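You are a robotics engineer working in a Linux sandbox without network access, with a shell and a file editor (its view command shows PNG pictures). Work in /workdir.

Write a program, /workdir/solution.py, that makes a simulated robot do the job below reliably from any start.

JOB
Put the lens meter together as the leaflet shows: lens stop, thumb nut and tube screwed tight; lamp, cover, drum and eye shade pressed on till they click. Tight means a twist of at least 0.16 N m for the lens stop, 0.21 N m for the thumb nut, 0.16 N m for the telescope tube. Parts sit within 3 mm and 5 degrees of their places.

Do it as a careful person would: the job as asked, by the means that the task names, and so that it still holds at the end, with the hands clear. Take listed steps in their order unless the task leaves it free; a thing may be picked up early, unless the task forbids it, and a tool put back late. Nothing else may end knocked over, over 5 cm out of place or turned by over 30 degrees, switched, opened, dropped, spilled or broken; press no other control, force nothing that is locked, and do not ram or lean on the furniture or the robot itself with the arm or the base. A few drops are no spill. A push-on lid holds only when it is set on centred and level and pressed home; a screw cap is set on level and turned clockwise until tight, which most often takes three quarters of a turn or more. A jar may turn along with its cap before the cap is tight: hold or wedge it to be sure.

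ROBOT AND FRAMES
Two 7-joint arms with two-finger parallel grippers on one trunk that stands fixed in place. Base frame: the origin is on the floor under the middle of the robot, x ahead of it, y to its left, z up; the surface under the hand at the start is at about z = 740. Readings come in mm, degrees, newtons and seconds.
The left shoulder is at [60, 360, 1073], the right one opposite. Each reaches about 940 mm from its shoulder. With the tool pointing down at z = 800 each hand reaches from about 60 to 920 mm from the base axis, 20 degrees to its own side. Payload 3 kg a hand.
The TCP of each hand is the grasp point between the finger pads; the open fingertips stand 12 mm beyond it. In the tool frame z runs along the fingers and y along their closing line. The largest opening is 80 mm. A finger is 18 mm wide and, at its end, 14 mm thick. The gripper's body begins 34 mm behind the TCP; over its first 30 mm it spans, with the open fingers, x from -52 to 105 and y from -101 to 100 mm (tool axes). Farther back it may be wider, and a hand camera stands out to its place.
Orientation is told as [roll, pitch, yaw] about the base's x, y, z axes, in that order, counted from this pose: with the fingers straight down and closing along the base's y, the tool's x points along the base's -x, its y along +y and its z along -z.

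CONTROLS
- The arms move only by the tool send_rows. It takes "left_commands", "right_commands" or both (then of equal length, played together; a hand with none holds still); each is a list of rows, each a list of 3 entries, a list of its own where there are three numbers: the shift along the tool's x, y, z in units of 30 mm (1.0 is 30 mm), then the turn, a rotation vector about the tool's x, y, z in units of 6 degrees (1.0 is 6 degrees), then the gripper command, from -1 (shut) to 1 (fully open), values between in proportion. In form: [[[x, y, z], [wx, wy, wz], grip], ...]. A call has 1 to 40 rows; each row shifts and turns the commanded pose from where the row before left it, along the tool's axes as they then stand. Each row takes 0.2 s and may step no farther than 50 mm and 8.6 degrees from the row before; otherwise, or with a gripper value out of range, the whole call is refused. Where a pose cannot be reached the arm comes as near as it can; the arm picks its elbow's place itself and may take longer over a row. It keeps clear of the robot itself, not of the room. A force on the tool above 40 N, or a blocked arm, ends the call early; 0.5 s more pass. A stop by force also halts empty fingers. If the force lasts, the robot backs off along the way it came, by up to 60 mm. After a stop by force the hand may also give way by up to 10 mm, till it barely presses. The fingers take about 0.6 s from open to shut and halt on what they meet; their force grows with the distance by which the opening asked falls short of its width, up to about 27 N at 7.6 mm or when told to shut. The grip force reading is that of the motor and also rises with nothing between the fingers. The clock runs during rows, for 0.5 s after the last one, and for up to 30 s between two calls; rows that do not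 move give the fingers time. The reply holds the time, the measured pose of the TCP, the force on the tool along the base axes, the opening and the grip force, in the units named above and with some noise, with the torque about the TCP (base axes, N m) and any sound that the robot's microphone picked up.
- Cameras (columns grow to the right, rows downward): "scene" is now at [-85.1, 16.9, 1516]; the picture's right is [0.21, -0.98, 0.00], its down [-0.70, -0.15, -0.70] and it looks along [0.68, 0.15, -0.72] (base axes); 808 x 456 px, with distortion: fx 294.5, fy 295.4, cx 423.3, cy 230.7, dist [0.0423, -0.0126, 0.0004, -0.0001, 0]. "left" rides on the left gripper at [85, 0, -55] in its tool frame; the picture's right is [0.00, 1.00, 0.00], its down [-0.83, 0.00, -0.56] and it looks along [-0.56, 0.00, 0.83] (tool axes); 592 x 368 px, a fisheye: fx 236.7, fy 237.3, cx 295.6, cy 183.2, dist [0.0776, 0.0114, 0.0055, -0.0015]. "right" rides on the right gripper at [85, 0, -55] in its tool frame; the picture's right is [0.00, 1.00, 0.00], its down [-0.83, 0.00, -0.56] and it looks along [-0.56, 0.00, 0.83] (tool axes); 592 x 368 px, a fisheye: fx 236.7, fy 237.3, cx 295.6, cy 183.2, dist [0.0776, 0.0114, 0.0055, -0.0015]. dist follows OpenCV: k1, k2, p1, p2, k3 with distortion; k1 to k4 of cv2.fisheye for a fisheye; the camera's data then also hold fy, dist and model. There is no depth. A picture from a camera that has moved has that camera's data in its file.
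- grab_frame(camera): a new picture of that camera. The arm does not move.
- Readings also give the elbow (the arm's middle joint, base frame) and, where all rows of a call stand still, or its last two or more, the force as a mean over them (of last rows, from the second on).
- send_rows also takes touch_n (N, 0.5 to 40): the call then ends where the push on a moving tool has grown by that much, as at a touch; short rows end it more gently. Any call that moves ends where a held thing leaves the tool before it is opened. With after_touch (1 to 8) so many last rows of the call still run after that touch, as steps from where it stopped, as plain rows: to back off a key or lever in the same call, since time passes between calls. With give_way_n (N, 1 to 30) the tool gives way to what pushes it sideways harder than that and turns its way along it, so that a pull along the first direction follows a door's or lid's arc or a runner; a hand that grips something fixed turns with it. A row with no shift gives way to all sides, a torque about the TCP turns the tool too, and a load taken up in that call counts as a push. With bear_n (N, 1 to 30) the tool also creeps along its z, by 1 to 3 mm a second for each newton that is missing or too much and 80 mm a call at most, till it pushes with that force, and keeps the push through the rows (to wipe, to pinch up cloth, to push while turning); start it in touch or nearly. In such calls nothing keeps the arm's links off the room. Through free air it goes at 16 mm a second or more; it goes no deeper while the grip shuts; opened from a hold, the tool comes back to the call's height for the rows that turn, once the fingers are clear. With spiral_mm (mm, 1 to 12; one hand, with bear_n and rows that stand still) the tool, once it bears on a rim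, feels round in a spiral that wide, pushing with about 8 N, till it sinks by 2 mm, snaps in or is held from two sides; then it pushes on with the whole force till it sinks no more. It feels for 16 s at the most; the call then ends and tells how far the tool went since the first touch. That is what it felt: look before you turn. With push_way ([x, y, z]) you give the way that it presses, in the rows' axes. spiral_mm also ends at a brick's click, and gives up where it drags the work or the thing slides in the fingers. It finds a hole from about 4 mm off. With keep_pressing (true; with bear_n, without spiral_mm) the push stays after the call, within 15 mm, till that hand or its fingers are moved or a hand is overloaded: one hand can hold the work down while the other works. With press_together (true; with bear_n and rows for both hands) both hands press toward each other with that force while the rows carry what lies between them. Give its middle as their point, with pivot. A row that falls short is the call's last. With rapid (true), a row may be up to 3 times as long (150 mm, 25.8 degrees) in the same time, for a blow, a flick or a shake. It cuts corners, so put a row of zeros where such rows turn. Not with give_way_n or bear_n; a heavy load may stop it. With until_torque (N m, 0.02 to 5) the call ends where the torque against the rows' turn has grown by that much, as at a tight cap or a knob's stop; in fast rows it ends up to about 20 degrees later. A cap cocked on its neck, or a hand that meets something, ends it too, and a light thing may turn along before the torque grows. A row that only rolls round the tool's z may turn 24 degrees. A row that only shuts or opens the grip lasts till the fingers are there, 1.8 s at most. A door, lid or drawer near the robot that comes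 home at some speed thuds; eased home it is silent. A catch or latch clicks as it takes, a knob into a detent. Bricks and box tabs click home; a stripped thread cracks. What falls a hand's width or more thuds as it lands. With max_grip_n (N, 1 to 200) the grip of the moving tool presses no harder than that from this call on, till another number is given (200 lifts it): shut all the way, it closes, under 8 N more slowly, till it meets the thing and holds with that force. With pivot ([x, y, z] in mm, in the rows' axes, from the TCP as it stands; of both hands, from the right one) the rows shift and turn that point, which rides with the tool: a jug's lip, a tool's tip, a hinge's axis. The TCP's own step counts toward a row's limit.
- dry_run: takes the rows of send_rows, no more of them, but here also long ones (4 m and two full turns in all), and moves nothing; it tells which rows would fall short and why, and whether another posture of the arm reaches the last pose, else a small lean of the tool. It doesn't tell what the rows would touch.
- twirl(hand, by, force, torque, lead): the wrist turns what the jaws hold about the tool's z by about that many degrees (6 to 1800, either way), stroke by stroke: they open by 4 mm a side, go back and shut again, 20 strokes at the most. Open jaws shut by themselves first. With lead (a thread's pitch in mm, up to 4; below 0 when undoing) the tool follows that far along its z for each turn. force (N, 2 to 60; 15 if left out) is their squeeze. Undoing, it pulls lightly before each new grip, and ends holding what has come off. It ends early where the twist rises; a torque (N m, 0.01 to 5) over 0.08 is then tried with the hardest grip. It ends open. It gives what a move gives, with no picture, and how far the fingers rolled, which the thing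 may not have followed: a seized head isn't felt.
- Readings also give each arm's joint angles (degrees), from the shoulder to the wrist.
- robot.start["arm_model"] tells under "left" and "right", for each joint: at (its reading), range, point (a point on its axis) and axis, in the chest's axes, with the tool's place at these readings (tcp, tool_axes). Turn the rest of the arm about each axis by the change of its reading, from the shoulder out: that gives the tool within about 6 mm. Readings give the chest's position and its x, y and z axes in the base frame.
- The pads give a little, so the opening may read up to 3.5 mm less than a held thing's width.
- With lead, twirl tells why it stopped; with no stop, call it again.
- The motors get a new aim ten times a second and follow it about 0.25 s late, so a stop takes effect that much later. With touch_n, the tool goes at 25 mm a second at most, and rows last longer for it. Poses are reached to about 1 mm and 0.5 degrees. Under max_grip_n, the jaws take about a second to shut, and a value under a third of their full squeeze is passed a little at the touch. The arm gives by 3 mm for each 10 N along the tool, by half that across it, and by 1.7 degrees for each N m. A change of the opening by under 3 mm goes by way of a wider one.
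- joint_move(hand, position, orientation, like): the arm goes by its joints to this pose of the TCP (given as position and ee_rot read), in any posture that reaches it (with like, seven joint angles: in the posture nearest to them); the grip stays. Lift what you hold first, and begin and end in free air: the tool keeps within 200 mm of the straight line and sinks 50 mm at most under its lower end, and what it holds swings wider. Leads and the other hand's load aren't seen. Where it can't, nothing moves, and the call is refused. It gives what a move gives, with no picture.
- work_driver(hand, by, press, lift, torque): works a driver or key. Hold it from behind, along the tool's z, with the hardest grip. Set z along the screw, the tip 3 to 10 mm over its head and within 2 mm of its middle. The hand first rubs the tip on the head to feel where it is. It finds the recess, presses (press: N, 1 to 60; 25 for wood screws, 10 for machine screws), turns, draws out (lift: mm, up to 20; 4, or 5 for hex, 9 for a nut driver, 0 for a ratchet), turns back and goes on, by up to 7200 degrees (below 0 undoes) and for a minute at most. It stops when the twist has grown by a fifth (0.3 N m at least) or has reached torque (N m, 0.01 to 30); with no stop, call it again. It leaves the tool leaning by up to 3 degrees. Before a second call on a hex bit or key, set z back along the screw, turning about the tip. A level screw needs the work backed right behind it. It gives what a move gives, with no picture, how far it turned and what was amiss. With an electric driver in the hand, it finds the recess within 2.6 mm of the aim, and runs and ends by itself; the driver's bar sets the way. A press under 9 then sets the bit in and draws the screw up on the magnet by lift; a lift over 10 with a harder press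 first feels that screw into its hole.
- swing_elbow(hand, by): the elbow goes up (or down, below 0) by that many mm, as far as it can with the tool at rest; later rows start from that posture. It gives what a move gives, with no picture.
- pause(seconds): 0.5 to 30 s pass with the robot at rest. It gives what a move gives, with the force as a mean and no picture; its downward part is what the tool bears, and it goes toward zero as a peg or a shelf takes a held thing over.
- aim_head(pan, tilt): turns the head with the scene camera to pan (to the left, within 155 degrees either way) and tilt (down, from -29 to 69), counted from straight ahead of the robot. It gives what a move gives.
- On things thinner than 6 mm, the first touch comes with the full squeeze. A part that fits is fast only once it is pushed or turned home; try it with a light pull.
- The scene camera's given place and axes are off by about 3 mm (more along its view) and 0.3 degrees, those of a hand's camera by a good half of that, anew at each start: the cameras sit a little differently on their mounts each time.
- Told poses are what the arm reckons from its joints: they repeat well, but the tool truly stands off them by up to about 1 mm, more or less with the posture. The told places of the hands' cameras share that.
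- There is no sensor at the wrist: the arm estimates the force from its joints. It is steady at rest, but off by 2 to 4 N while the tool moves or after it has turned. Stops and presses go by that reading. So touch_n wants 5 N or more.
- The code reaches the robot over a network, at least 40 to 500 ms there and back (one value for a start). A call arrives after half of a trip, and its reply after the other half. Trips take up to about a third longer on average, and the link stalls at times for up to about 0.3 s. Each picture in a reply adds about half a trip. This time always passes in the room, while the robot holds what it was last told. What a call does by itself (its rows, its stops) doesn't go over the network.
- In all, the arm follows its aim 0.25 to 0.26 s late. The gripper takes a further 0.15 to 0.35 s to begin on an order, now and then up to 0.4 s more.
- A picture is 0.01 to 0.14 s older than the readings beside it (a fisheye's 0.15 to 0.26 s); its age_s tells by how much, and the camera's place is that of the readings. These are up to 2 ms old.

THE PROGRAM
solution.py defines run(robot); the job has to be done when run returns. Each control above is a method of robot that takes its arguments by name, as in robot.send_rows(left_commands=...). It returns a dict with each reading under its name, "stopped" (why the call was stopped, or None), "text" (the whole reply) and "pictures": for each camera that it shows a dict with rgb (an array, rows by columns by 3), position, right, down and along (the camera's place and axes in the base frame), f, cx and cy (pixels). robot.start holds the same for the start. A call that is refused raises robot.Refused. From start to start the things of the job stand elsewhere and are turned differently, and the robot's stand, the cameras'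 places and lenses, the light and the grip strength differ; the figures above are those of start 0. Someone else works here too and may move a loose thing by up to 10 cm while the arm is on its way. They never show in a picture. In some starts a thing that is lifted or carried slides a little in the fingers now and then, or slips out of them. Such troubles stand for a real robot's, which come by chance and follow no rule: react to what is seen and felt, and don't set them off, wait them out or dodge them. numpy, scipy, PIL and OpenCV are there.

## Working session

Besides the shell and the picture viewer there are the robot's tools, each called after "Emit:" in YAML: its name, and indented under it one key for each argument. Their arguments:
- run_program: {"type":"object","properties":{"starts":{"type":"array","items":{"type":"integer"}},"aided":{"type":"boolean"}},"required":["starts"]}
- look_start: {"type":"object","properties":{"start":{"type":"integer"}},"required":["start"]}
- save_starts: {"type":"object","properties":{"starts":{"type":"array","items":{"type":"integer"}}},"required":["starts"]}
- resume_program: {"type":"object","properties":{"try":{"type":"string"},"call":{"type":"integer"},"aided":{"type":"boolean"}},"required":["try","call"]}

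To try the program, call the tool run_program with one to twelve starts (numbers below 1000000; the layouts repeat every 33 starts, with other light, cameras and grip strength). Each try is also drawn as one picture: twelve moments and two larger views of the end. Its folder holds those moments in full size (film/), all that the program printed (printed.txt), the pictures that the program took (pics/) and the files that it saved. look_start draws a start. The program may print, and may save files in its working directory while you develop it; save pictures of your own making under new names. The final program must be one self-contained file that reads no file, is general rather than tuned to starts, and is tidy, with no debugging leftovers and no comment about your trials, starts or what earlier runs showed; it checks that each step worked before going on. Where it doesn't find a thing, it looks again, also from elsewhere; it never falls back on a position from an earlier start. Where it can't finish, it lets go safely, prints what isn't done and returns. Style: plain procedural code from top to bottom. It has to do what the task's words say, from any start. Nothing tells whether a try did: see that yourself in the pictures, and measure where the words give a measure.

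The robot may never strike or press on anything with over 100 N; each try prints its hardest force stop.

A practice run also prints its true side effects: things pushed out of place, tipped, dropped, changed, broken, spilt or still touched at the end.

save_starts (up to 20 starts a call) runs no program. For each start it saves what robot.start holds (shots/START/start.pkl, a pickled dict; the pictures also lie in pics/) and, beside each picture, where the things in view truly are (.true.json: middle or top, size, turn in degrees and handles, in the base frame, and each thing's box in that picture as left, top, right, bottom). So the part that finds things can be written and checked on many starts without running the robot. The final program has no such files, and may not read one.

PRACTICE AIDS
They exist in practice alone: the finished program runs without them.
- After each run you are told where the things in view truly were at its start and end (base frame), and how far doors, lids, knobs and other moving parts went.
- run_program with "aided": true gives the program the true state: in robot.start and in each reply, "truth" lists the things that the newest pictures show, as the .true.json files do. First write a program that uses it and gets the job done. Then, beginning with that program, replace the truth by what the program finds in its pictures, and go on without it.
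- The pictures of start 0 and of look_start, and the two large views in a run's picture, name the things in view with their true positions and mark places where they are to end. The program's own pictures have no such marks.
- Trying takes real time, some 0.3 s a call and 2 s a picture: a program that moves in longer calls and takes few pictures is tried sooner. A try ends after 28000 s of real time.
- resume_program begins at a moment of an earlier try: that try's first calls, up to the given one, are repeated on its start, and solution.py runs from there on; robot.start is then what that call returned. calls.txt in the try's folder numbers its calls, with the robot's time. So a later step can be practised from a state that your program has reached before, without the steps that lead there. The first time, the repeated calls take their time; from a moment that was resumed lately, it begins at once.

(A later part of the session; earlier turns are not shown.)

```bash
cd /workdir && cat src/b_fit.py src/c_find.py
```

```text
# ---------------------------------------------------------------- cameras


def make_view(name, picture, width):
    """A picture, its camera's told pose and the finger opening at that time."""
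    told = shift(*picture["position"])
    u, _, v = np.linalg.svd(np.array([picture["right"], picture["down"], picture["along"]]).T)
    told[:3, :3] = u @ v
    return dict(picture, name=name, told=told, width=width, rgb=np.float32(picture["rgb"]))


def eye_pose(view):
    return view["told"] @ NOW["camera fix"][view["name"]]


def tool_in(view):
    return view["told"] @ inverse(NOW["mount"][view["name"]])


def to_pixels(view, points):
    x, y, z = np.moveaxis(carry(inverse(eye_pose(view)), points), -1, 0)
    k = view["dist"]
    r = np.hypot(x, y) + 1e-9
    if view["model"] == "fisheye":
        t = np.minimum(np.arctan2(r, z), 1.7)
        bent = t * np.polyval([k[3], k[2], k[1], k[0], 1], t * t)
    else:
        t = np.minimum(r / np.maximum(z, 1e-3), 2.0)
        bent = t * np.polyval([k[4], k[1], k[0], 1], t * t)
    return np.stack([x * bent / r * view["f"] + view["cx"], y * bent / r * view["fy"] + view["cy"]], -1)


def to_rays(view, pixels):
    """Directions of a hand camera's pixels in the base frame."""
    flat = (np.asarray(pixels, float) - [view["cx"], view["cy"]]) / [view["f"], view["fy"]]
    k = view["dist"]
    known = np.linspace(0, 1.7, 600)
    t = np.interp(np.linalg.norm(flat, axis=-1, keepdims=True),
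                  known * np.polyval([k[3], k[2], k[1], k[0], 1], known ** 2), known)
    return np.concatenate([unit(flat) * np.sin(t), np.cos(t)], -1) @ eye_pose(view)[:3, :3].T


def in_picture(view, pixels):
    height, width = view["rgb"].shape[:2]
    u, v = pixels[..., 0], pixels[..., 1]
    inside = (u > 3) & (u < width - 4) & (v > 3) & (v < height - 4)
    return inside & (np.hypot(u - view["cx"], v - view["cy"]) < 0.485 * width)


def sample(image, pixels, how=cv2.INTER_LINEAR):
    pixels = np.float32(pixels)
    return cv2.remap(image, pixels[..., 0], pixels[..., 1], how)


# ---------------------------------------------------------------- what a shape looks like


def span(solid, eye, rays):
    """Distances at which rays from the eye enter and leave a solid."""
    _, x, y, a, b, bottom, top, _ = solid
    skin = 0.03 if hollow(solid) else -0.03
    start = eye - [x, y, (bottom + top) / 2]
    rays = rays + 1e-9
    axes = [0, 1, 2] if square(solid) else [2]
    half = np.array([a, b, top - bottom])[axes] / 2 + skin
    one, two = (-half - start[axes]) / rays[:, axes], (half - start[axes]) / rays[:, axes]
    enter, leave = np.minimum(one, two).max(1), np.maximum(one, two).min(1)
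    if square(solid):
        return enter, leave
    growth = (b - a) / (top - bottom) * rays[:, 2]
    radius = (a + b) / 2 + skin + (b - a) / (top - bottom) * start[2]
    qa = rays[:, 0] ** 2 + rays[:, 1] ** 2 - growth ** 2
    qb = rays[:, :2] @ start[:2] - radius * growth
    root = qb ** 2 - qa * (start[:2] @ start[:2] - radius ** 2)
    reach = np.sqrt(np.maximum(root, 0))
    near = np.where((qa < 0) & (growth < 0), -np.inf, (-qb - reach) / qa)
    far = np.where((qa < 0) & (growth > 0), np.inf, (-qb + reach) / qa)
    return np.maximum(enter, near), np.minimum(leave, far)


def cast(solids, pose, eye, rays):
    """For each ray: how far it gets into a shape's space, and which solid stops it."""
    eye, rays = carry(inverse(pose), eye), rays @ pose[:3, :3]
    spans = [span(solid, eye, rays) for solid in solids]
    holes = [i for i, solid in enumerate(solids) if hollow(solid)]
    depth, which = np.full(len(rays), np.inf), np.full(len(rays), -1)
    for i, (enter, leave) in enumerate(spans):
        if i in holes or not np.any(enter < leave):
            continue
        met = np.full(len(rays), i)
        for j in holes:
            through = (spans[j][0] <= enter) & (enter < spans[j][1])
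            enter, met = np.where(through, spans[j][1], enter), np.where(through, j, met)
        nearer = (enter < leave) & (enter > 0) & (enter < depth)
        depth, which = np.where(nearer, enter, depth), np.where(nearer, met, which)
    return depth, which


def line_points(start, end, step):
    start, end = np.array(start, float), np.array(end, float)
    count = max(1, int(np.linalg.norm(end - start) / step))
    along = (np.arange(count)[:, None] + 0.5) / count
    return np.c_[start + along * (end - start), np.tile(unit(end - start), (count, 1))]


def creases(solids, step):
    """Points along a shape's sharp edges, each followed by the edge's direction."""
    key = (tuple(solids), step)
    if key not in NOW["creases"]:
        found = []
        for solid in solids:
            _, x, y, a, b, bottom, top, _ = solid
            levels = [(b, top), (a, bottom)] if top - bottom > 1 else [(b, top)]
            if square(solid):
                corners = [(x + i * a / 2, y + j * b / 2) for i, j in ((-1, -1), (1, -1), (1, 1), (-1, 1))]
                for one, two in zip(corners, corners[1:] + corners[:1]):
                    found += [line_points((*one, z), (*two, z), step) for _, z in levels]
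                    if top - bottom > 5:
                        found.append(line_points((*one, bottom), (*one, top), step))
                continue
            for radius, z in levels:
                t = np.linspace(0, 2 * np.pi, max(8, int(6.3 * radius / step)), endpoint=False)
                found.append(np.c_[x + radius * np.cos(t), y + radius * np.sin(t), z + 0 * t,
                                   -np.sin(t), np.cos(t), 0 * t])
        NOW["creases"][key] = np.unique(np.vstack(found), axis=0)
    return NOW["creases"][key]


def flanks(solids, eye, step):
    """Like creases, for the lines where round solids turn away from the eye."""
    found = []
    for solid in solids:
        form, x, y, a, b, bottom, top, _ = solid
        east, north, up = eye - [x, y, bottom]
        lean = (a + (b - a) / (top - bottom) * up) / (np.hypot(east, north) + 1e-9)
        if form == "cone" and abs(lean) < 1:
            for side in (-1, 1):
                t = np.arctan2(north, east) + side * np.arccos(lean)
                found.append(line_points((x + a * np.cos(t), y + a * np.sin(t), bottom),
                                         (x + b * np.cos(t), y + b * np.sin(t), top), step))
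    return found


def own_hand(view):
    """The hand as far as it hides things from its own camera."""
    solids = [("box", 0, 0, 50, 206, -110, -33, None)]
    for side in (-1, 1):
        solids.append(("box", 0, side * (view["width"] / 2 + 7.5), 20, 17, -12, 13, None))
        solids.append(("box", 0, side * (view["width"] / 2 + 17), 23, 22, -35, -6, None))
    return solids, tool_in(view)


def unhidden(view, points, screens):
    """Which points the camera sees past the screens, a list of (solids, pose)."""
    eye = eye_pose(view)[:3, 3]
    distance = np.linalg.norm(points - eye, axis=1)
    seen = in_picture(view, to_pixels(view, points))
    for solids, pose in screens:
        if seen.any():
            seen[seen] = cast(solids, pose, eye, unit(points[seen] - eye))[0] > distance[seen] - 0.4
    return seen


def outline(view, solids, pose, screens):
    """The edge points of a shape that a view shows, their pixels and their normals there.

    The last result is the share of the edges that the screens leave in sight.
    """
    eye = carry(inverse(pose), eye_pose(view)[:3, 3])
    step = float(np.clip(round(np.linalg.norm(eye) / 110), 1, 4))
    edges = np.vstack([creases(solids, step)] + flanks(solids, eye, step))
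    distance = np.linalg.norm(edges[:, :3] - eye, axis=1)
    edges = edges[cast(solids, np.eye(4), eye, unit(edges[:, :3] - eye))[0] > distance - 0.4]
    seen = unhidden(view, carry(pose, edges[:, :3]), screens)
    edges = edges[seen]
    points = carry(pose, edges[:, :3])
    pixels = to_pixels(view, points)
    along = unit(to_pixels(view, carry(pose, edges[:, :3] + 0.1 * edges[:, 3:])) - pixels)
    return points, pixels, along[:, ::-1] * [-1, 1], seen.sum() / max(1, len(seen))


# ---------------------------------------------------------------- fitting shapes to pictures


def nearest_edges(view, pixels, normals, reach):
    """Offset along each normal to the picture's edge there, and that edge's strength from 0 to 1."""
    steps = np.arange(-reach - 1, reach + 1.1, 0.25)
    lines = pixels[:, None] + normals[:, None] * steps[:, None]
    sideways = (normals[:, ::-1] * [-1, 1])[:, None]
    colours = sum(sample(view["rgb"], lines + side * sideways, cv2.INTER_CUBIC) for side in (-1, 0, 1)) / 3
    change = np.linalg.norm(colours[:, 6:] - colours[:, :-6], axis=2)
    before, middle, after = change[:, :-2], change[:, 1:-1], change[:, 2:]
    steps = steps[4:-4]
    merit = ((middle >= before) & (middle > after)) * middle * np.exp(-1.4 * (steps / reach) ** 2)
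    at = np.arange(len(pixels)), merit.argmax(1)
    fine = 0.125 * (before[at] - after[at]) / (before[at] - 2 * middle[at] + after[at] - 1e-6)
    strength = np.clip((middle[at] - 9) / 30, 0, 1) * (merit[at] > 0)
    return steps[at[1]] + np.clip(fine, -0.2, 0.2), strength


def edge_pulls(view, solids, pose, screens, reach, frame):
    """Normal equations for the shift and turn, in the frame's axes, that lays a shape on its picture."""
    points, pixels, normals, _ = outline(view, solids, pose, screens)
    if not len(points):
        return np.zeros((6, 6)), np.zeros(6), np.zeros(0)
    offsets, strength = nearest_edges(view, pixels, normals, reach)
    slopes = np.stack([((to_pixels(view, points + 0.05 * axis) - pixels) * normals).sum(1) / 0.05
                       for axis in frame[:3, :3].T], 1)
    slopes = np.c_[slopes, np.radians(np.cross(carry(inverse(frame), points), slopes))]
    weights = strength / (1 + (offsets / max(0.4, 0.7 * reach - 0.9)) ** 2)
    weighted = slopes.T * weights
    return weighted @ slopes, weighted @ offsets, np.minimum(1, 2 * strength) * (abs(offsets) < 0.9)


def fit(solids, pose, views, slack, reaches, frame=None, screens=()):
    """Lay a shape on the edges in the views; give its pose and the share of its edges found.

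    slack tells how far it may shift along and turn about the axes of the frame.
    """
    frame = shift(*pose[:3, 3]) if frame is None else frame
    stiffness = np.diag(1 / np.maximum(slack, 1e-4) ** 2)
    moved, fitted, found = np.zeros(6), pose, []
    for reach in reaches:
        matrix, vector, found = stiffness.copy(), -stiffness @ moved, [np.zeros(1)]
        for view in views:
            pulls = edge_pulls(view, solids, fitted, [own_hand(view), *screens], reach, frame)
            matrix, vector, found = matrix + pulls[0], vector + pulls[1], found + [pulls[2]]
        moved += np.linalg.solve(matrix, vector)
        fitted = frame @ shift(*moved[:3]) @ turn(*moved[3:]) @ inverse(frame) @ pose
    return fitted, np.concatenate(found).mean()


# ---------------------------------------------------------------- colours

# Log brightness against the mat and its spread; red over green and blue over
# yellow; the spread of these two along and across the hue.
PAINTS = {
    "mat": (-0.1, 0.25, -0.09, 0.14, 0.05, 0.035),
    "cream": (0.25, 0.3, 0.02, -0.09, 0.028, 0.018),
    "white": (0.45, 0.22, 0.0, -0.01, 0.022, 0.02),
    "steel": (-0.1, 0.4, -0.01, 0.03, 0.08, 0.035),
    "black": (-1.2, 0.33, -0.02, 0.05, 0.13, 0.07),
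    "brass": (-0.2, 0.5, 0.17, -0.7, 0.24, 0.07),
    "yellow": (0.0, 0.45, 0.14, -0.92, 0.25, 0.07),
    "orange": (-0.2, 0.4, 0.53, -0.84, 0.22, 0.08),
    "red": (-0.4, 0.35, 0.82, -0.42, 0.27, 0.1),
    "purple": (-0.3, 0.35, 0.37, 0.47, 0.17, 0.08),
    "blue": (-0.45, 0.4, -0.36, 0.7, 0.18, 0.09),
    "teal": (-0.4, 0.45, -0.6, 0.35, 0.17, 0.08),
    "green": (-0.5, 0.45, -0.44, -0.04, 0.15, 0.11),
}


def tones(view):
    logs = np.log(cv2.GaussianBlur(view["rgb"], (0, 0), 0.7) + 10)
    return logs @ np.float32([[1 / 3, 1, -0.5], [1 / 3, -1, -0.5], [1 / 3, 0, 1]])


def likeness(view, paint):
    """For each pixel, from 0 to 1, how much it looks like the paint."""
    if paint not in view:
        light, light_spread, red, blue, along, across = PAINTS[paint]
        hue = unit(np.array([red, blue]))
        scale = np.float32([[1 / light_spread, 0, 0], [0, *hue / along], [0, *hue[::-1] * [-1, 1] / across]])
        off = (tones(view) - np.float32(NOW["cast"][view["name"]] + [light, red, blue])) @ scale.T
        view[paint] = 1 / (1 + ((off ** 2).sum(2) / 5) ** 2)
    return view[paint]


def edge_maps(view):
    """For eight directions of the normal, how much each pixel looks like an edge."""
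    if "edges" not in view:
        logs = np.log(cv2.GaussianBlur(view["rgb"], (0, 0), 0.8) + 40)
        east, south = cv2.Sobel(logs, -1, 1, 0) / 8, cv2.Sobel(logs, -1, 0, 1) / 8
        slope = [np.linalg.norm(east * float(np.cos(t)) + south * float(np.sin(t)), axis=2)
                 for t in np.arange(8) * np.pi / 8]
        clear = np.maximum(np.array(slope) - 1.5 * np.roll(slope, 4, 0), 0)
        view["edges"] = np.uint8(255 * np.minimum(1, 1.25 * clear / (clear + 0.03)))
    return view["edges"]


def lattice(xs, ys, z=0.0):
    return np.stack(np.broadcast_arrays(*np.meshgrid(xs, ys, indexing="ij"), z), -1).astype(float)


def learn_cast(views):
    """Take each camera's brightness and colour cast from how it shows the mat."""
    points = carry(NOW["mat"], lattice(np.arange(-140, 141, 10), np.arange(-330, 331, 10))).reshape(-1, 3)
    for name in {view["name"] for view in views}:
        seen = [sample(tones(view), to_pixels(view, points)[None])[0][unhidden(view, points, [own_hand(view)])]
                for view in views if view["name"] == name]
        seen = np.vstack(seen)
        bluer = seen[seen[:, 2] > np.percentile(seen[:, 2], 75) - 0.07]
        NOW["cast"][name] = np.median(bluer, 0) - [0, *PAINTS["mat"][2:4]]


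# ---------------------------------------------------------------- finding things

# Patches by which a thing is first noticed: paint, middle, least and most area.
MARKS = {
    "base": [("black", (-43, -69, 43), 250, 1600)],
    "lamp": [("green", (0, 0, 19), 60, 500)],
    "battery": [("green", (0, 0, 14), 60, 750), ("brass", (0, 0, 41), 70, 520)],
    "wheel": [("white", (0, 0, 8), 500, 3000)],
    "cover": [("blue", (0, 0, 11), 400, 2900)],
    "drum": [("orange", (0, 0, 10), 300, 1600)],
    "stop": [("black", (0, 0, 20), 400, 2200)],
    "table": [("teal", (0, 0, 9), 200, 3500)],
    "pad": [("purple", (0, 0, 14), 150, 1200)],
    "arm": [("yellow", (0, -28, 8), 500, 2700)],
    "pin": [("red", (0, 0, 19), 35, 330)],
    "bridge": [("cream", (0, -22, 16), 1500, 8000), ("black", (0, 0, 25), 15, 110)],
    "tube": [("black", (0, 0, 44), 100, 600), ("brass", (0, 0, 3), 60, 600)],
    "nut": [("brass", (0, 0, 10), 250, 1200), ("yellow", (0, 0, 10), 250, 1200)],
    "eyepiece": [("blue", (0, 0, 20), 100, 1300)],
    "shade": [("black", (0, 0, 8), 300, 1800)],
}


def find_mat(views):
    """The pose of the blue work mat, or None."""
    points = lattice(np.arange(100, 1200, 5), np.arange(-1000, 1000, 5), TABLE_Z)
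    blue = np.zeros(points.shape[:2], np.float32)
    for view in views:
        tone, pixels = tones(view), to_pixels(view, points)
        grey = np.median(tone[tone[..., 0] > np.percentile(tone[..., 0], 45)], 0)
        light, red, bluish = np.moveaxis(sample(tone, pixels) - grey, -1, 0)
        like = (light > -0.8) & (red < -0.03) & (bluish > 0.09) & (bluish < 0.4) & in_picture(view, pixels)
        blue = np.maximum(blue, like)
    best, pose = 0.3, None
    for yaw in range(-44, 45, 2):
        x, y, _ = np.moveaxis(abs(carry(turn(z=-yaw), lattice(*[np.arange(-400, 401, 5)] * 2))), -1, 0)
        inside, around = (x <= 150) & (y <= 340), (x <= 180) & (y <= 370)
        match = cv2.filter2D(blue, -1, np.float32(2.0 * inside - around) / inside.sum())
        if match.max() > best:
            best, pose = match.max(), shift(*points.reshape(-1, 3)[match.argmax()]) @ turn(z=yaw)
    return pose


def corners(kind):
    return creases([solid for solid in SHAPES[kind] if not hollow(solid)], 2.0)[:, :3]


def middle(kind):
    solids = [solid for solid in SHAPES[kind] if not hollow(solid)]
    weights = [s[3] * s[4] * (s[6] - s[5]) * (1 if square(s) else np.pi) for s in solids]
    return np.average([(s[1], s[2], (s[5] + s[6]) / 2) for s in solids], 0, weights)


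def rests(kind):
    """The poses in which a part can lie on a level surface at z = 0, upright first."""
    planes, centre = ConvexHull(corners(kind)).equations, middle(kind)
    downs, poses = [np.array([0, 0, -1.0])], [np.eye(4)]
    for plane in planes[np.argsort(-planes[:, :3] @ centre - planes[:, 3])]:
        foot = centre - (plane[:3] @ centre + plane[3]) * plane[:3]
        down = np.array([np.hypot(*plane[:2]), 0, plane[2]]) if kind in ROUND else plane[:3]
        if (planes[:, :3] @ foot + planes[:, 3]).max() < 0.05 and max(np.dot(downs, down)) < 0.9:
            axis = unit(np.cross(down, [0, 0, -1]) + [0, 1e-6, 0])
            downs.append(down)
            poses.append(shift(z=-plane[3]) @ turn(*axis * np.degrees(np.arccos(np.clip(-down[2], -1, 1)))))
    return poses


def match(view, kind, pose, screens, moves):
    """How well the view shows the thing at the pose shifted by each move, and how much of it is in sight."""
    solids, screens, eye = SHAPES[kind], [own_hand(view), *screens], eye_pose(view)[:3, 3]
    if kind == "finger pads":
        screens = []
    points, pixels, normals, share = outline(view, solids, pose, screens)
    if share < 0.3 or len(points) < 8:
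        return np.zeros(len(moves)), 0.0

    def moved(points):
        at = to_pixels(view, points)
        slopes = np.stack([to_pixels(view, points + axis) - at for axis in np.eye(3)])
        at = np.rint(at + np.tensordot(moves, slopes, 1)).astype(int)
        return at[..., 1].clip(0, view["rgb"].shape[0] - 1), at[..., 0].clip(0, view["rgb"].shape[1] - 1)

    ways = np.rint(np.arctan2(normals[:, 1], normals[:, 0]) * 8 / np.pi).astype(int) % 8
    edges = edge_maps(view)[(ways, *moved(points))].mean(1) / 255
    low, high = pixels.min(0), pixels.max(0)
    step = max(1.0, np.sqrt(np.prod(high - low)) / 20)
    rim = int(np.ceil(2.5 / step)) + 1
    area = lattice(*[np.arange(a - rim * step, b + rim * step, step) for a, b in zip(low, high)])
    rays = to_rays(view, area[..., :2].reshape(-1, 2))
    depth, which = cast(solids, pose, eye, rays)
    surface = eye + rays * np.where(which < 0, np.linalg.norm(points.mean(0) - eye), depth)[:, None]
    seen = unhidden(view, surface, screens)
    paints = np.array([solid[7] or "" for solid in solids] + [""])[which]
    inside = [likeness(view, paint)[moved(surface[seen & (paints == paint)])] for paint in set(paints[seen]) - {""}]
    shape = np.uint8(which >= 0).reshape(area.shape[:2])
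    beyond = cv2.dilate(shape, None, iterations=rim) > cv2.dilate(shape, None, iterations=rim - 1)
    beyond = beyond.ravel() & seen
    if not inside or not beyond.any():
        return np.zeros(len(moves)), 0.0
    spill = likeness(view, MARKS[kind][0][0] if kind in MARKS else "black")[moved(surface[beyond])].mean(1)
    return np.sqrt(edges * np.hstack(inside).mean(1)) * (1 - 0.7 * spill), share


def nearest_views(views, point, screens, count):
    views = [view for view in views if unhidden(view, point[None], [own_hand(view), *screens])[0]]
    return sorted(views, key=lambda view: np.linalg.norm(view["told"][:3, 3] - point))[:count]


def best_match(views, kind, poses, screens, reach):
    """The best score and pose among the poses, each shifted over the table by up to reach."""
    moves = lattice(*[np.linspace(-reach, reach, 11)] * 2).reshape(-1, 3)
    best = 0.0, poses[0]
    for pose in poses:
        results = [match(view, kind, pose, screens, moves) for view in views]
        scores = sum(score * share for score, share in results) / max(0.8, sum(share for _, share in results))
        if np.max(scores) > best[0]:
            best = scores.max(), shift(*moves[scores.argmax()]) @ pose
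    return best


def spun(pose, point, angle):
    """The pose turned about the vertical through a point."""
    return shift(*point) @ turn(z=angle) @ shift(*-np.asarray(point)) @ pose


def on_bench(point):
    x, y, _ = carry(inverse(NOW["mat"]), point)
    return -210 < x < 370 and -620 < y < 560


def noticed(views, kind, rest, screens, within):
    """Places of the patches that could be marks of the thing lying in a rest, with their views and marks."""
    found = []
    for paint, mark, least, most in MARKS[kind]:
        for view in views:
            _, _, sizes, centres = cv2.connectedComponentsWithStats(np.uint8(likeness(view, paint) > 0.5))
            eye, rays = eye_pose(view)[:3, 3], to_rays(view, centres)
            depth = (carry(rest, mark)[2] - eye[2]) / np.minimum(rays[:, 2], -1e-3)
            places, areas = eye + rays * depth[:, None], sizes[:, 4] * (depth / view["f"]) ** 2
            likely = (areas > least) & (areas < most) & (sizes[:, 4] > 6) & (depth < 520)
            for i in np.flatnonzero(likely & unhidden(view, places, [own_hand(view), *screens])):
                if within(places[i]):
                    found.append((depth[i], places[i], view, mark))
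    kept = []
    for _, place, view, mark in sorted(found, key=lambda entry: entry[0]):
        if all(np.linalg.norm(place - other[0]) > 6 or mark != other[2] for other in kept):
            kept.append((place, view, mark))
    return kept


def candidates(views, kind, poses, screens, within=on_bench):
    """Scores and poses of what looks like the thing in one of the resting poses, best first."""
    rough = []
    for rest in poses:
        even = kind in ROUND and abs(rest[2, 2]) > 0.99
        for place, view, mark in noticed(views, kind, rest, screens, within):
            pose = shift(*place - carry(rest, mark)) @ rest
            tries = [spun(pose, place, yaw) for yaw in range(0, 1 if even else 360, 12)]
            rough.append((*best_match([view], kind, tries, screens, 9), mark, even))
    found = []
    for score, pose, mark, even in sorted(rough, key=lambda entry: -entry[0])[:10]:
        centre = carry(pose, middle(kind))
        if score < 0.3 or any(apart(pose, other)[0] < 5 and apart(pose, other)[1] < 15 for _, other in found):
            continue
        near = nearest_views(views, carry(pose, mark), screens, 3)
        tries = [spun(pose, centre, yaw) for yaw in ([0] if even else range(-8, 9, 2))]
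        pose = best_match(near, kind, tries, screens, 7)[1]
        pose = fit(SHAPES[kind], pose, near, [3, 3, 0, 0, 0, 0 if even else 3], (2, 1.5), screens=screens)[0]
        found.append((best_match(near, kind, [pose], screens, 0.5)[0], pose))
    return sorted(found, key=lambda entry: -entry[0])


def calibrate(views):
    """Correct a hand camera's told place by where its pictures show the open fingers."""
    hand = views[0]["name"]
    mount = NOW["mount"][hand]
    NOW["camera fix"][hand] = np.eye(4)
    moves = np.stack(np.meshgrid(*[np.arange(-4.5, 4.6, 0.5)] * 3), -1).reshape(-1, 3)
    scores = sum(match(view, "finger pads", tool_in(view), [], moves @ tool_in(view)[:3, :3].T)[0] for view in views)
    off = moves[scores.argmax()]
    for reach in (2, 1.5, 1.5, 1.5):
        pulls = [edge_pulls(view, SHAPES["finger pads"], tool_in(view) @ shift(*off), [], reach, tool_in(view))
                 for view in views]
        off = off + np.linalg.solve(sum(p[0] for p in pulls)[:3, :3] + np.eye(3), sum(p[1] for p in pulls)[:3])
    NOW["camera fix"][hand] = inverse(mount) @ shift(*-off) @ mount
```

```bash
cd /workdir && cat dev/env.py dev/t5.py dev/t4.py && cat solution.py
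```

```text
import glob, pickle, json, sys, os, time
for _f in sorted(glob.glob('/workdir/src/[a-z]_*.py')): exec(compile(open(_f).read(), _f, 'exec'))
np.set_printoptions(precision=2, suppress=True, linewidth=170)
def grid(ims, n):
    h=max(i.shape[0] for i in ims); w=max(i.shape[1] for i in ims)
    ims=[cv2.copyMakeBorder(np.ascontiguousarray(i),0,h-i.shape[0],0,w-i.shape[1],cv2.BORDER_CONSTANT) for i in ims]
    while len(ims)%n: ims.append(np.zeros_like(ims[0]))
    return np.vstack([np.hstack(ims[i:i+n]) for i in range(0,len(ims),n)])
def lab(im,t):
    im=np.ascontiguousarray(im); cv2.putText(im,str(t),(3,14),0,0.45,(0,0,0),3); cv2.putText(im,str(t),(3,14),0,0.45,(0,255,255),1); return im
def rd(r,h):
    T=shift(*r[h+'_position']); T[:3,:3]=Rotation.from_euler('xyz',r[h+'_ee_rot'],degrees=True).as_matrix(); return T@DOWN
KIND={'meter base':'base','battery':'battery','axis wheel':'wheel','marker pad':'pad','lens table':'table','marker arm':'arm','marker pin':'pin','telescope bridge':'bridge','eyepiece':'eyepiece','battery cover':'cover','target lamp':'lamp','lens stop':'stop','power drum':'drum','thumb nut':'nut'}
def true_pose(t):
    k=KIND[t['name']]
    return k, shift(t['centre'][0],t['centre'][1],t['foot_top_z'][0])@turn(z=t['yaw'])@shift(0,{'arm':33,'bridge':38.5}.get(k,0))
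def truths(s):
    th={(t['name'],tuple(t['centre'])):t for f in glob.glob(f'/workdir/shots/{s%33}/pics/*.true.json') for t in json.load(open(f))['things']}
    return [true_pose(t) for t in th.values()]
def init(s):
    d=pickle.load(open(f'/workdir/shots/{s}/start.pkl','rb'))
    NOW.clear(); NOW.update({'camera fix':{n:np.eye(4) for n in('left','right','scene')},'creases':{}})
    vs=[make_view(n,p,80) for n,p in d['pictures'].items()]
    NOW['mount']={v['name']:inverse(rd(d,v['name']))@v['told'] for v in vs if v['name']!='scene'}
    return d,vs
def load8(s):
    return [dict(make_view(h,p,w),tag=t) for t,h,p,_,_,w in pickle.load(open(f'/workdir/runs/008_start{s}/pics.pkl','rb'))]
def draw(view,items,size=None,pad=8,screens=None,z=2):
    uvs=[outline(view,s,T,[own_hand(view)] if screens is None else screens)[1] for s,T in items]
    uv=np.vstack(uvs+[np.zeros((0,2))]); lo=np.zeros(2,int); hi=np.array(view['rgb'].shape[1::-1])
    if size and len(uv):
        lo=np.maximum(uv.min(0)-pad,0).astype(int); hi=(uv.max(0)+pad).astype(int)
    if size: z=size/max(hi-lo)
    im=cv2.resize(np.uint8(view['rgb'])[lo[1]:hi[1],lo[0]:hi[0],::-1],None,fx=z,fy=z,interpolation=cv2.INTER_CUBIC)
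    for u in (uv-lo+0.5)*z-0.5: cv2.circle(im,tuple((u*16).astype(int)),9,(255,0,255),-1,cv2.LINE_AA,4)
    return np.ascontiguousarray(im[::-1,::-1])
S8=(0,1,2,4,6,9,11,31)
from env import *
N=dict(battery=2,pin=3)
for s in S8:
    init(s); NOW['cast']={}; V=load8(s); t0=time.time(); NOW['mat']=find_mat(V[:3]); V=V[1:8]; learn_cast(V)
    for h in ('left','right'): calibrate([v for v in V if v['name']==h])
    NOW['mat'],f=fit(SHAPES['mat'],NOW['mat'],V,[20,20,0,0,0,3],(8,5,3,2))
    tr=truths(s); c=candidates(V,'base',[shift(z=740)],[]); B=c[0][1]
    o=[f'{s} mat {NOW["mat"][:2,3].round()} {f:.2f} base {c[0][0]:.2f}/{c[1][0] if len(c)>1 else 0:.2f} {np.array(apart(B,tr[0][1] if tr[0][0]=="base" else B)).round(1)}']
    for k in MARKS:
        if k=='base': continue
        c=candidates(V,k,[shift(z=740)],[(SHAPES['base'],B)]); u=[]
        for sc,T in c:
            if all(np.linalg.norm(carry(T,middle(k))-carry(U,middle(k)))>12 for _,U in u): u.append((sc,T))
        n=N.get(k,1); e=[min([apart(T,U)[0] for kk,U in tr if kk==k],default=0) for _,T in u[:n]]
        o.append(f'{k[:3]} {int(100*u[n-1][0]) if len(u)>=n else "MISS"}/{int(100*u[n][0]) if len(u)>n else 0}'+(f' ERR{max(e):.0f}' if e and max(e)>3 else ''))
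    print(' '.join(o),round(time.time()-t0),'s')
from env import *
O=[];ims=[]
for s in range(33):
    d,vs=init(s); NOW['cast']={}; m=NOW['mat']=find_mat(vs); learn_cast([v for v in vs if v['name']!='scene']); print(s,m[:2,3],turn_of(m)[2].round(),end='; ')
    for v in vs:
        if v['name']!='scene':
            calibrate([v]); M=NOW['mount'][v['name']]; p=(M@NOW['camera fix'][v['name']])[:3,3]; O.append(np.r_[p,p-M[:3,3],M[:3,3]])
            if s in(2,9): ims.append(draw(v,[(SHAPES['finger pads'],tool_in(v))],700,screens=[]))
O=np.array(O); print('\n',O.mean(0),O.std(0))
for s in S8:
    init(s); NOW['cast']={}; V=load8(s); NOW['mat']=find_mat(V[:3]); learn_cast(V[1:8])
    for h in ('left','right'):
        r=[]
        for v in V[1:-1]:
            if v['name']==h: calibrate([v]); r.append(NOW['camera fix'][h][:3,3])
        if len(r)>2: print(s,h,len(r),np.std(r,0),end='; ')
cv2.imwrite('/workdir/tmp/a.png',grid(ims,2))
import numpy as np, cv2, pickle, time, json
from scipy.spatial.transform import Rotation as Rot
DOWN = np.diag([-1.0, 1.0, -1.0])
def rz(a): return Rot.from_euler('z', a, degrees=True).as_matrix()
def ry(a): return Rot.from_euler('y', a, degrees=True).as_matrix()
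def rx(a): return Rot.from_euler('x', a, degrees=True).as_matrix()
def R_of(rpy): return Rot.from_euler('xyz', rpy, degrees=True).as_matrix() @ DOWN
def rpy_of(R): return Rot.from_matrix(R @ DOWN.T).as_euler('xyz', degrees=True)
def cam_axes(c): return np.array([c['right'], c['down'], c['along']], float)
def project(c, P):
    P = np.asarray(P, float)
    q = (P - np.asarray(c['position'])) @ cam_axes(c).T
    k = c['dist']
    if c['model'] == 'fisheye':
        r = np.hypot(q[..., 0], q[..., 1]) + 1e-12
        t = np.arctan2(r, q[..., 2]); t2 = t*t
        s = t*(1+t2*(k[0]+t2*(k[1]+t2*(k[2]+t2*k[3]))))/r
        x, y = q[..., 0]*s, q[..., 1]*s
    else:
        a, b = q[..., 0]/q[..., 2], q[..., 1]/q[..., 2]
        r2 = a*a+b*b; s = 1+r2*(k[0]+r2*(k[1]+r2*k[4]))
        x = a*s+2*k[2]*a*b+k[3]*(r2+2*a*a); y = b*s+k[2]*(r2+2*b*b)+2*k[3]*a*b
    return np.stack([x*c['f']+c['cx'], y*c['fy']+c['cy']], -1)
def rays(c, uv):
    uv = np.asarray(uv, float); k = c['dist']
    x = (uv[..., 0]-c['cx'])/c['f']; y = (uv[..., 1]-c['cy'])/c['fy']
    if c['model'] == 'fisheye':
        d = np.hypot(x, y)+1e-12; t = d.copy()
        for _ in range(12):
            t2 = t*t
            t = t-(t*(1+t2*(k[0]+t2*(k[1]+t2*(k[2]+t2*k[3]))))-d)/(1+t2*(3*k[0]+t2*(5*k[1]+t2*(7*k[2]+t2*9*k[3]))))
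        q = np.stack([x/d*np.sin(t), y/d*np.sin(t), np.cos(t)], -1)
    else:
        a, b = x.copy(), y.copy()
        for _ in range(20):
            r2 = a*a+b*b; s = 1+r2*(k[0]+r2*(k[1]+r2*k[4]))
            a, b = (x-2*k[2]*a*b-k[3]*(r2+2*a*a))/s, (y-k[2]*(r2+2*b*b)-2*k[3]*a*b)/s
        q = np.stack([a, b, np.ones_like(a)], -1); q /= np.linalg.norm(q, axis=-1, keepdims=True)
    return q @ cam_axes(c)
def on_plane(c, uv, z):
    d = rays(c, uv); o = np.asarray(c['position'], float)
    return o + d*((z-o[2])/d[..., 2])[..., None]
def triang(obs):
    A = np.zeros((3, 3)); b = np.zeros(3)
    for c, uv in obs:
        d = rays(c, uv); M = np.eye(3)-np.outer(d, d); A += M; b += M@np.asarray(c['position'])
    return np.linalg.solve(A, b)
S = {}
def note(r):
    S['r'] = r
    return r
def pose(h):
    r = S['r']
    return np.array(r[h+'_position'], float), R_of(r[h+'_ee_rot'])
def rows_to(p, R, p1, R1, g, step=45, turn=8):
    w = Rot.from_matrix(R.T@R1).as_rotvec(degrees=True)
    n = int(max(1, np.ceil(np.linalg.norm(p1-p)/step), np.ceil(np.linalg.norm(w)/turn)))
    rows = []
    for i in range(n):
        Ri = R@Rot.from_rotvec(w*i/n, degrees=True).as_matrix()
        rows.append([(Ri.T@(p1-p)/n/30).tolist(), (w/n/6).tolist(), g])
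    return rows
def go(robot, h, p1, R1, g=1.0, **kw):
    p, R = pose(h)
    rows = rows_to(p, R, np.array(p1, float), R1, g)
    r = note(robot.send_rows(**{h+'_commands': rows}, **kw))
    p, R = pose(h)
    print('go', h, np.round(p1, 1), 'err', np.round(p-p1, 1), np.round(Rot.from_matrix(R@R1.T).as_rotvec(degrees=True), 2), r['stopped'], r['clock'], list(r['pictures']))
    return r
import sys
sys.stdout = open('log.txt', 'w', buffering=1)
CAM = np.array([85.0, 0, -55])
def cam_at(robot, h, cpos, yaw, pitch, g=1.0):
    R = rz(yaw)@ry(-pitch)@DOWN
    go(robot, h, np.array(cpos, float)-R@CAM, R, g)
    r = robot.grab_frame(camera=h)
    S.setdefault('pics', []).append((r['pictures'][h], pose(h), r.get('truth')))
    pickle.dump(S['pics'], open('pics.pkl', 'wb'))
def look(robot, h, P, dist, yaw, pitch, g=1.0):
    R = rz(yaw)@ry(-pitch)@DOWN
    cam_at(robot, h, np.array(P, float)-dist*R@np.array([-0.563, 0, 0.8265]), yaw, pitch, g)
MAT={(733,152):(676,146),(666,-42):(640,42),(616,-343):(582,-364),(788,-18):(724,4),(511,233):(484,248),(664,-110):(630,-114),(608,-67):(585,-95),(684,52):(628,92)}
def st(h, tag='', T=None):
    r = S['r']; print(tag, r['clock'], np.round(np.array(r[h+'_position'])-T,1), r[h+'_ee_rot'])
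def smooth(robot, h, p, R, p1, R1, g=1.0, hold=0):
    w = Rot.from_matrix(R.T@R1).as_rotvec(degrees=True); p1=np.array(p1,float)
    n = int(max(3, np.ceil(np.linalg.norm(p1-p)/26), np.ceil(np.linalg.norm(w)/4.5), np.ceil(np.sqrt(np.linalg.norm(p1-p))*0.8)))
    t=np.linspace(0,1,n+1); s=t**3*(10-15*t+6*t*t); rows=[]
    for a,b in zip(s,s[1:]):
        Ri = R@Rot.from_rotvec(w*a, degrees=True).as_matrix()
        rows.append([(Ri.T@(p1-p)*(b-a)/30).tolist(), (w*(b-a)/6).tolist(), g])
    return note(robot.send_rows(**{h+'_commands': rows+[[[0,0,0],[0,0,0],g]]*hold}))
def snap(robot, h, tag):
    r = robot.grab_frame(camera=h)
    S.setdefault('pics', []).append((tag, h, r['pictures'][h], pose(h) if h!='scene' else None, r.get('truth'), S['r'].get(h+'_gripper_width')))
def run(robot):
    note(robot.start)
    B=robot.start['truth'][0]; mx,my=MAT[(int(B['centre'][0]),int(B['centre'][1]))]
    PARK=dict(left=[380,400,1080],right=[380,-400,1080])
    def to(h,p,R=DOWN,g=1.0): smooth(robot,h,*pose(h),p,R,g,2)
    for h in PARK: to(h,PARK[h])
    note(robot.aim_head(pan=0,tilt=47))
    for h in ('scene','left','right'): snap(robot,h,'park')
    last=None
    for dx,dy in ((-85,270),(40,200),(-85,0),(40,-200),(-85,-290)):
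        h='left' if my+dy>0 else 'right'
        if last and last!=h: to(last,PARK[last])
        to(h,[mx+dx,my+dy,990]); snap(robot,h,'survey'); last=h
    to(last,PARK[last])
    b=np.array(B['centre']); b[2]=790
    h='left' if b[1]>0 else 'right'
    az=np.degrees(np.arctan2(b[1]-PARK[h][1],b[0]-60))*0.5
    for yaw,d,pitch,g in ((az-55,230,8,1),(az,200,5,1),(az+55,230,8,1)):
        R=rz(yaw)@ry(-pitch)@DOWN
        to(h,b-d*R@np.array([-0.563,0,0.8265])-R@CAM,R,g); snap(robot,h,'base')
    to(h,[b[0]-130,b[1],960]); to(h,[b[0]-170,b[1],850],DOWN,-0.5); note(robot.pause(seconds=1)); snap(robot,h,'pads')
    to(h,[b[0]-170,b[1],960])
    pickle.dump(S['pics'], open('pics.pkl', 'wb'))
    if mx in (676,724):
        p,R=pose(h); T=p.copy()
        for d in ([0,0,-30],[0,0,-10],[0,0,-10],[60,80,0],[0,0,-30],[0,0,-10],[-60,-80,90],[0,0,-30],[0,0,-10]):
            smooth(robot,h,T,DOWN,T+d,DOWN); T=T+d; o=[pose(h)[0]-T]
            for i in range(3):
                note(robot.pause(seconds=0.5)); o.append(pose(h)[0]-T)
            c=robot.grab_frame(camera=h)['pictures'][h]; p,R=pose(h)
            print('settle',d,np.round(o,1).tolist(),np.round(R.T@(c['position']-p),1),S['r'][h+'_ee_rot'])
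```

View /workdir/start0/pics/000_scene.png

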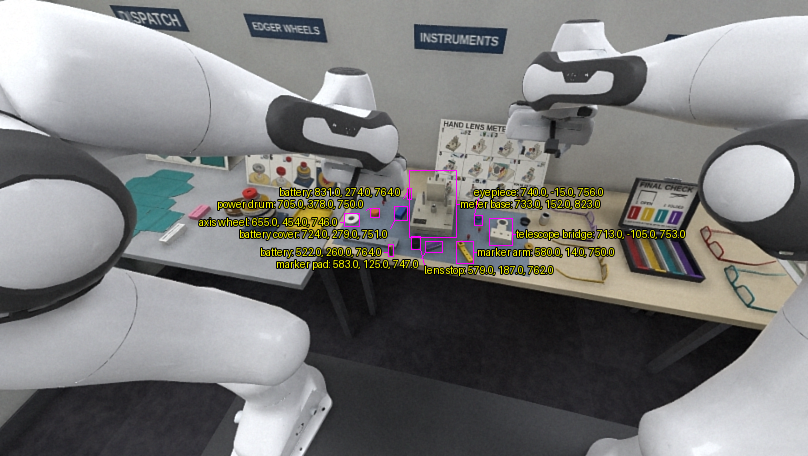

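```bash
cd /workdir && python -c "
import pickle,pprint
d=pickle.load(open('shots/0/start.pkl','rb'))
print(d.keys())
pprint.pprint(d['arm_model'],width=200,compact=True)
print(d['text'][:1500])
"; ls runs tmp; python - <<'E'
import cv2,numpy as np
ims=[cv2.imread(f'/workdir/tmp/l{i}.png') for i in (1,2,3)]
print([i.shape for i in ims])
E
```

```text
dict_keys(['stopped', 'text', 'clock', 'left_position', 'left_ee_rot', 'left_wrist_force', 'left_wrist_torque', 'left_gripper_width', 'left_grip_force', 'left_joint angles', 'left_elbow', 'right_position', 'right_ee_rot', 'right_wrist_force', 'right_wrist_torque', 'right_gripper_width', 'right_grip_force', 'right_joint angles', 'right_elbow', 'chest position', 'chest axes', 'head pan, tilt', 'pictures', 'arm_model'])
{'left': {'at': [5.06, -23.62, 6.71, 145.86, 3.16, 57.63, 9.53],
          'axis': [[0.0, 0.0, -1.0], [0.0881, 0.9961, 0.0], [0.3991, -0.0353, -0.9162], [0.1942, 0.9798, 0.0468], [-0.8332, 0.1396, 0.535], [0.1653, 0.9862, 0.0002], [-0.0004, -0.0001, 1.0]],
          'point': [[60.0, 360.0, 0.0], [60.0, 360.0, 0.0], [-66.1, 371.2, 289.5], [7.8, 354.9, 322.4], [370.5, 289.5, 186.5], [370.5, 289.5, 186.5], [457.3, 275.0, 79.5]],
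          'range': [[-164.0, 164.0], [-99.0, 99.0], [-164.0, 164.0], [6.0, 174.0], [-164.0, 164.0], [-33.0, 179.0], [-209.0, 119.0]],
          'slides': [False, False, False, False, False, False, False],
          'tcp': [457.3, 275.0, -20.5],
          'tool_axes': [[-1.0, -0.0003, -0.0004], [-0.0003, 1.0, 0.0001], [0.0004, 0.0001, -1.0]]},
 'right': {'at': [14.84, 16.29, 5.65, 92.53, -1.71, 71.26, 20.8],
           'axis': [[0.0, 0.0, 1.0], [-0.2562, 0.9666, 0.0], [0.2711, 0.0718, 0.9599], [-0.3463, 0.9377, 0.0276], [0.8853, 0.3364, -0.3211], [-0.3554, 0.9347, -0.0006], [0.0003, -0.0005, -1.0]],
           'point': [[60.0, -360.0, 0.0], [60.0, -360.0, 0.0], [145.7, -337.3, 303.3], [219.8, -309.3, 280.3], [585.3, -172.9, 235.1], [585.3, -172.9, 235.1], [667.6, -141.7, 128.1]],
           'range': [[-164.0, 164.0], [-99.0, 99.0], [-164.0, 164.0], [6.0, 174.0], [-164.0, 164.0], [-33.0, 179.0], [-209.0, 119.0]],
           'slides': [False, False, False, False, False, False, False],
           'tcp': [667.6, -141.7, 28.1],
           'tool_axes': [[-1.0, -0.0004, -0.0003], [-0.0004, 1.0, -0.0005], [0.0003, -0.0005, -1.0]]}}
clock: 0.0
left_position: [457.4, 275.0, 1052.4]
left_ee_rot: [0.0, 0.0, 0.0]
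left_wrist_force: [0.0, 0.0, 0.0]
left_wrist_torque: [0.0, 0.0, 0.0]
left_gripper_width: 80.0
left_grip_force: 0.1
left_joint angles: [5.1, -23.6, 6.7, 145.9, 3.2, 57.6, 9.5]
left_elbow: [8.0, 354.9, 1394.9]
right_position: [667.5, -141.9, 1100.8]
right_ee_rot: [0.0, 0.0, 0.0]
right_wrist_force: [0.0, 0.0, 0.0]
right_wrist_torque: [0.0, 0.0, 0.0]
right_gripper_width: 80.0
right_grip_force: 0.0
right_joint angles: [14.8, 16.3, 5.7, 92.5, -1.7, 71.3, 20.8]
right_elbow: [220.0, -309.1, 1353.1]
chest position: [0.2, 0.0, 1073.0]
chest axes: [[1.0, 0.0, 0.0], [0.0, 1.0, 0.0], [0.0, 0.0, 1.0]]
head pan, tilt: [12.1, 45.8]
runs:
003_start1
004_start7
005_start7
006_start7
007_start7
008_start0
008_start1
008_start11
008_start2
008_start31
008_start4
008_start6
008_start9

tmp:
a.png
b.png
base.pkl
base2.pkl
col.pkl
l1.png
l2.png
l3.png
leaf.py
m.png
[(1282, 1400, 3), (1282, 1400, 3), (1282, 1400, 3)]
```

View /workdir/tmp/l2.png

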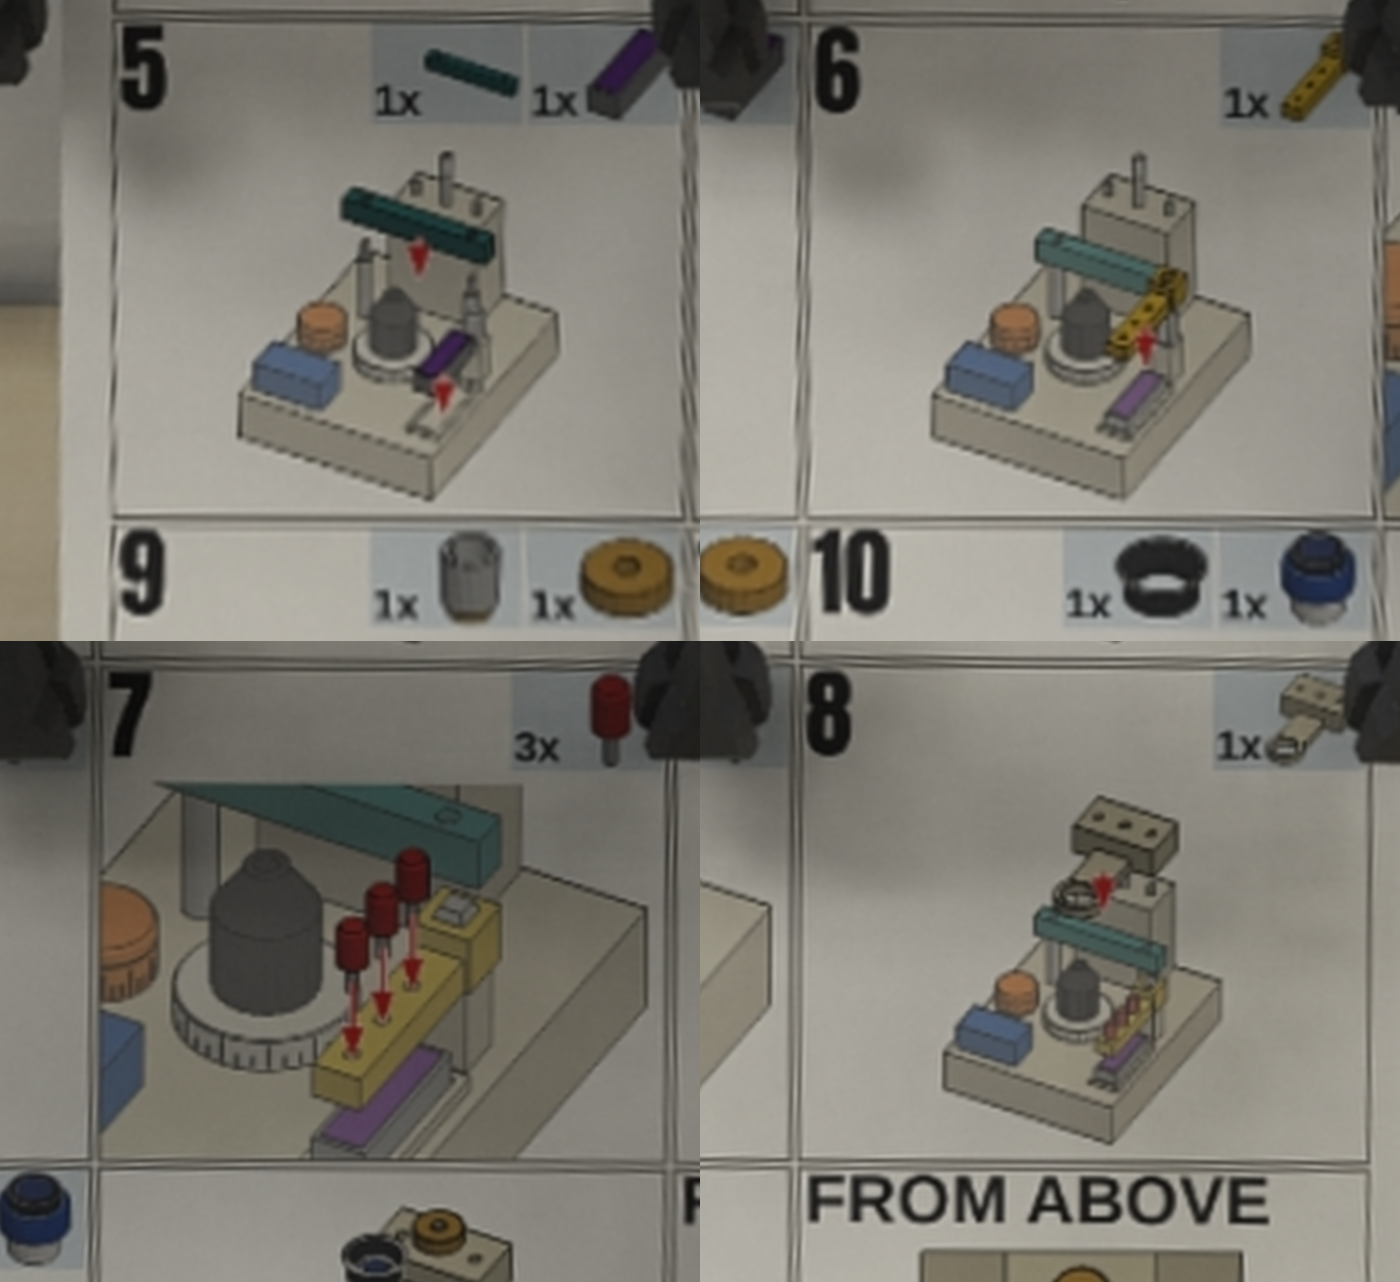

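```bash
cd /workdir && cat shots/7/pics/*scene*.true.json | head -c 2500; echo; cat runs/008_start6/calls.txt | head -20; ls runs/008_start6 runs/006_start7
```

```text
{"time_s": 0.0, "things": [{"name": "meter base", "centre": [603.0, 62.0, 823.0], "size": [152.0, 186.0, 167.0], "yaw": -91.0, "tilt": 0, "foot_top_z": [740.0, 907.0], "box": [313, 231, 368, 314]}, {"name": "battery", "centre": [759.0, 166.0, 764.0], "size": [14.0, 14.0, 49.0], "yaw": -75.0, "tilt": 0, "foot_top_z": [740.0, 789.0], "box": [301, 246, 310, 259]}, {"name": "battery", "centre": [612.0, 212.0, 764.0], "size": [14.0, 14.0, 49.0], "yaw": -171.0, "tilt": 0, "foot_top_z": [740.0, 789.0], "box": [284, 281, 294, 295]}, {"name": "axis wheel", "centre": [563.0, 328.0, 746.0], "size": [56.0, 53.0, 12.0], "yaw": -103.0, "tilt": 0, "foot_top_z": [740.0, 752.0], "box": [235, 305, 258, 324]}, {"name": "marker pad", "centre": [655.0, -66.0, 747.0], "size": [18.0, 56.0, 15.0], "yaw": -64.0, "tilt": 0, "foot_top_z": [740.0, 755.0], "box": [372, 257, 386, 272]}, {"name": "lens table", "centre": [759.0, 292.0, 749.0], "size": [112.0, 14.0, 18.0], "yaw": 6.0, "tilt": 0, "foot_top_z": [740.0, 758.0], "box": [264, 249, 270, 276]}, {"name": "marker arm", "centre": [476.0, -298.0, 750.0], "size": [20.0, 86.0, 20.0], "yaw": 76.0, "tilt": 0, "foot_top_z": [740.0, 760.0], "box": [458, 279, 468, 304]}, {"name": "marker pin", "centre": [681.0, 241.0, 753.0], "size": [10.0, 10.0, 26.0], "yaw": 13.0, "tilt": 0, "foot_top_z": [740.0, 766.0]}, {"name": "marker pin", "centre": [589.0, 253.0, 753.0], "size": [10.0, 10.0, 26.0], "yaw": 47.0, "tilt": 0, "foot_top_z": [740.0, 766.0], "box": [272, 295, 277, 302]}, {"name": "marker pin", "centre": [653.0, 346.0, 753.0], "size": [10.0, 10.0, 26.0], "yaw": -140.0, "tilt": 0, "foot_top_z":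 [740.0, 766.0], "box": [241, 286, 246, 292]}, {"name": "telescope bridge", "centre": [536.0, -159.0, 753.0], "size": [72.0, 119.0, 26.0], "yaw": -70.0, "tilt": 0, "foot_top_z": [740.0, 766.0], "box": [394, 265, 428, 301]}, {"name": "eyepiece", "centre": [431.0, -177.0, 756.0], "size": [30.0, 30.0, 32.0], "yaw": -91.0, "tilt": 0, "foot_top_z": [740.0, 772.0], "box": [423, 304, 434, 316]}, {"name": "battery cover", "centre": [763.0, 349.0, 751.0], "size": [53.0, 29.0, 23.0], "yaw": 24.0, "tilt": 0, "foot_top_z": [740.0, 763.0], "box": [240, 256, 257, 273]}, {"name": "target lamp", "centre": [456.0, 54.0, 752.0], "size": [16.0, 16.0, 25.0], "yaw": 149.0, "tilt": 0, "foot_top_z": [740.0, 765.0], "box": [343, 317, 349, 326]}, {"name": "lens stop", "centre": [700.0, 200.0, 762.0], "size": [33.0, 32.0, 45.0], "yaw": 18.0, "tilt": 0, "foot_top_z": [740.0, 78
1 4.9 s send_rows
2 7.6 s send_rows
3 9.2 s aim_head
4 9.5 s grab_frame
5 10.0 s grab_frame
6 10.5 s grab_frame
7 14.8 s send_rows
8 15.1 s grab_frame
9 18.4 s send_rows
10 18.7 s grab_frame
11 22.7 s send_rows
12 23.0 s grab_frame
13 26.9 s send_rows
14 27.2 s grab_frame
15 30.6 s send_rows
16 30.9 s grab_frame
17 35.0 s send_rows
18 39.0 s send_rows
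19 39.3 s grab_frame
20 41.4 s send_rows
runs/006_start7:
calls.txt
film
film.png
log.txt
pics
pics.pkl
printed.txt
solution.py

runs/008_start6:
calls.txt
film
film.png
log.txt
pics
pics.pkl
printed.txt
solution.py
```

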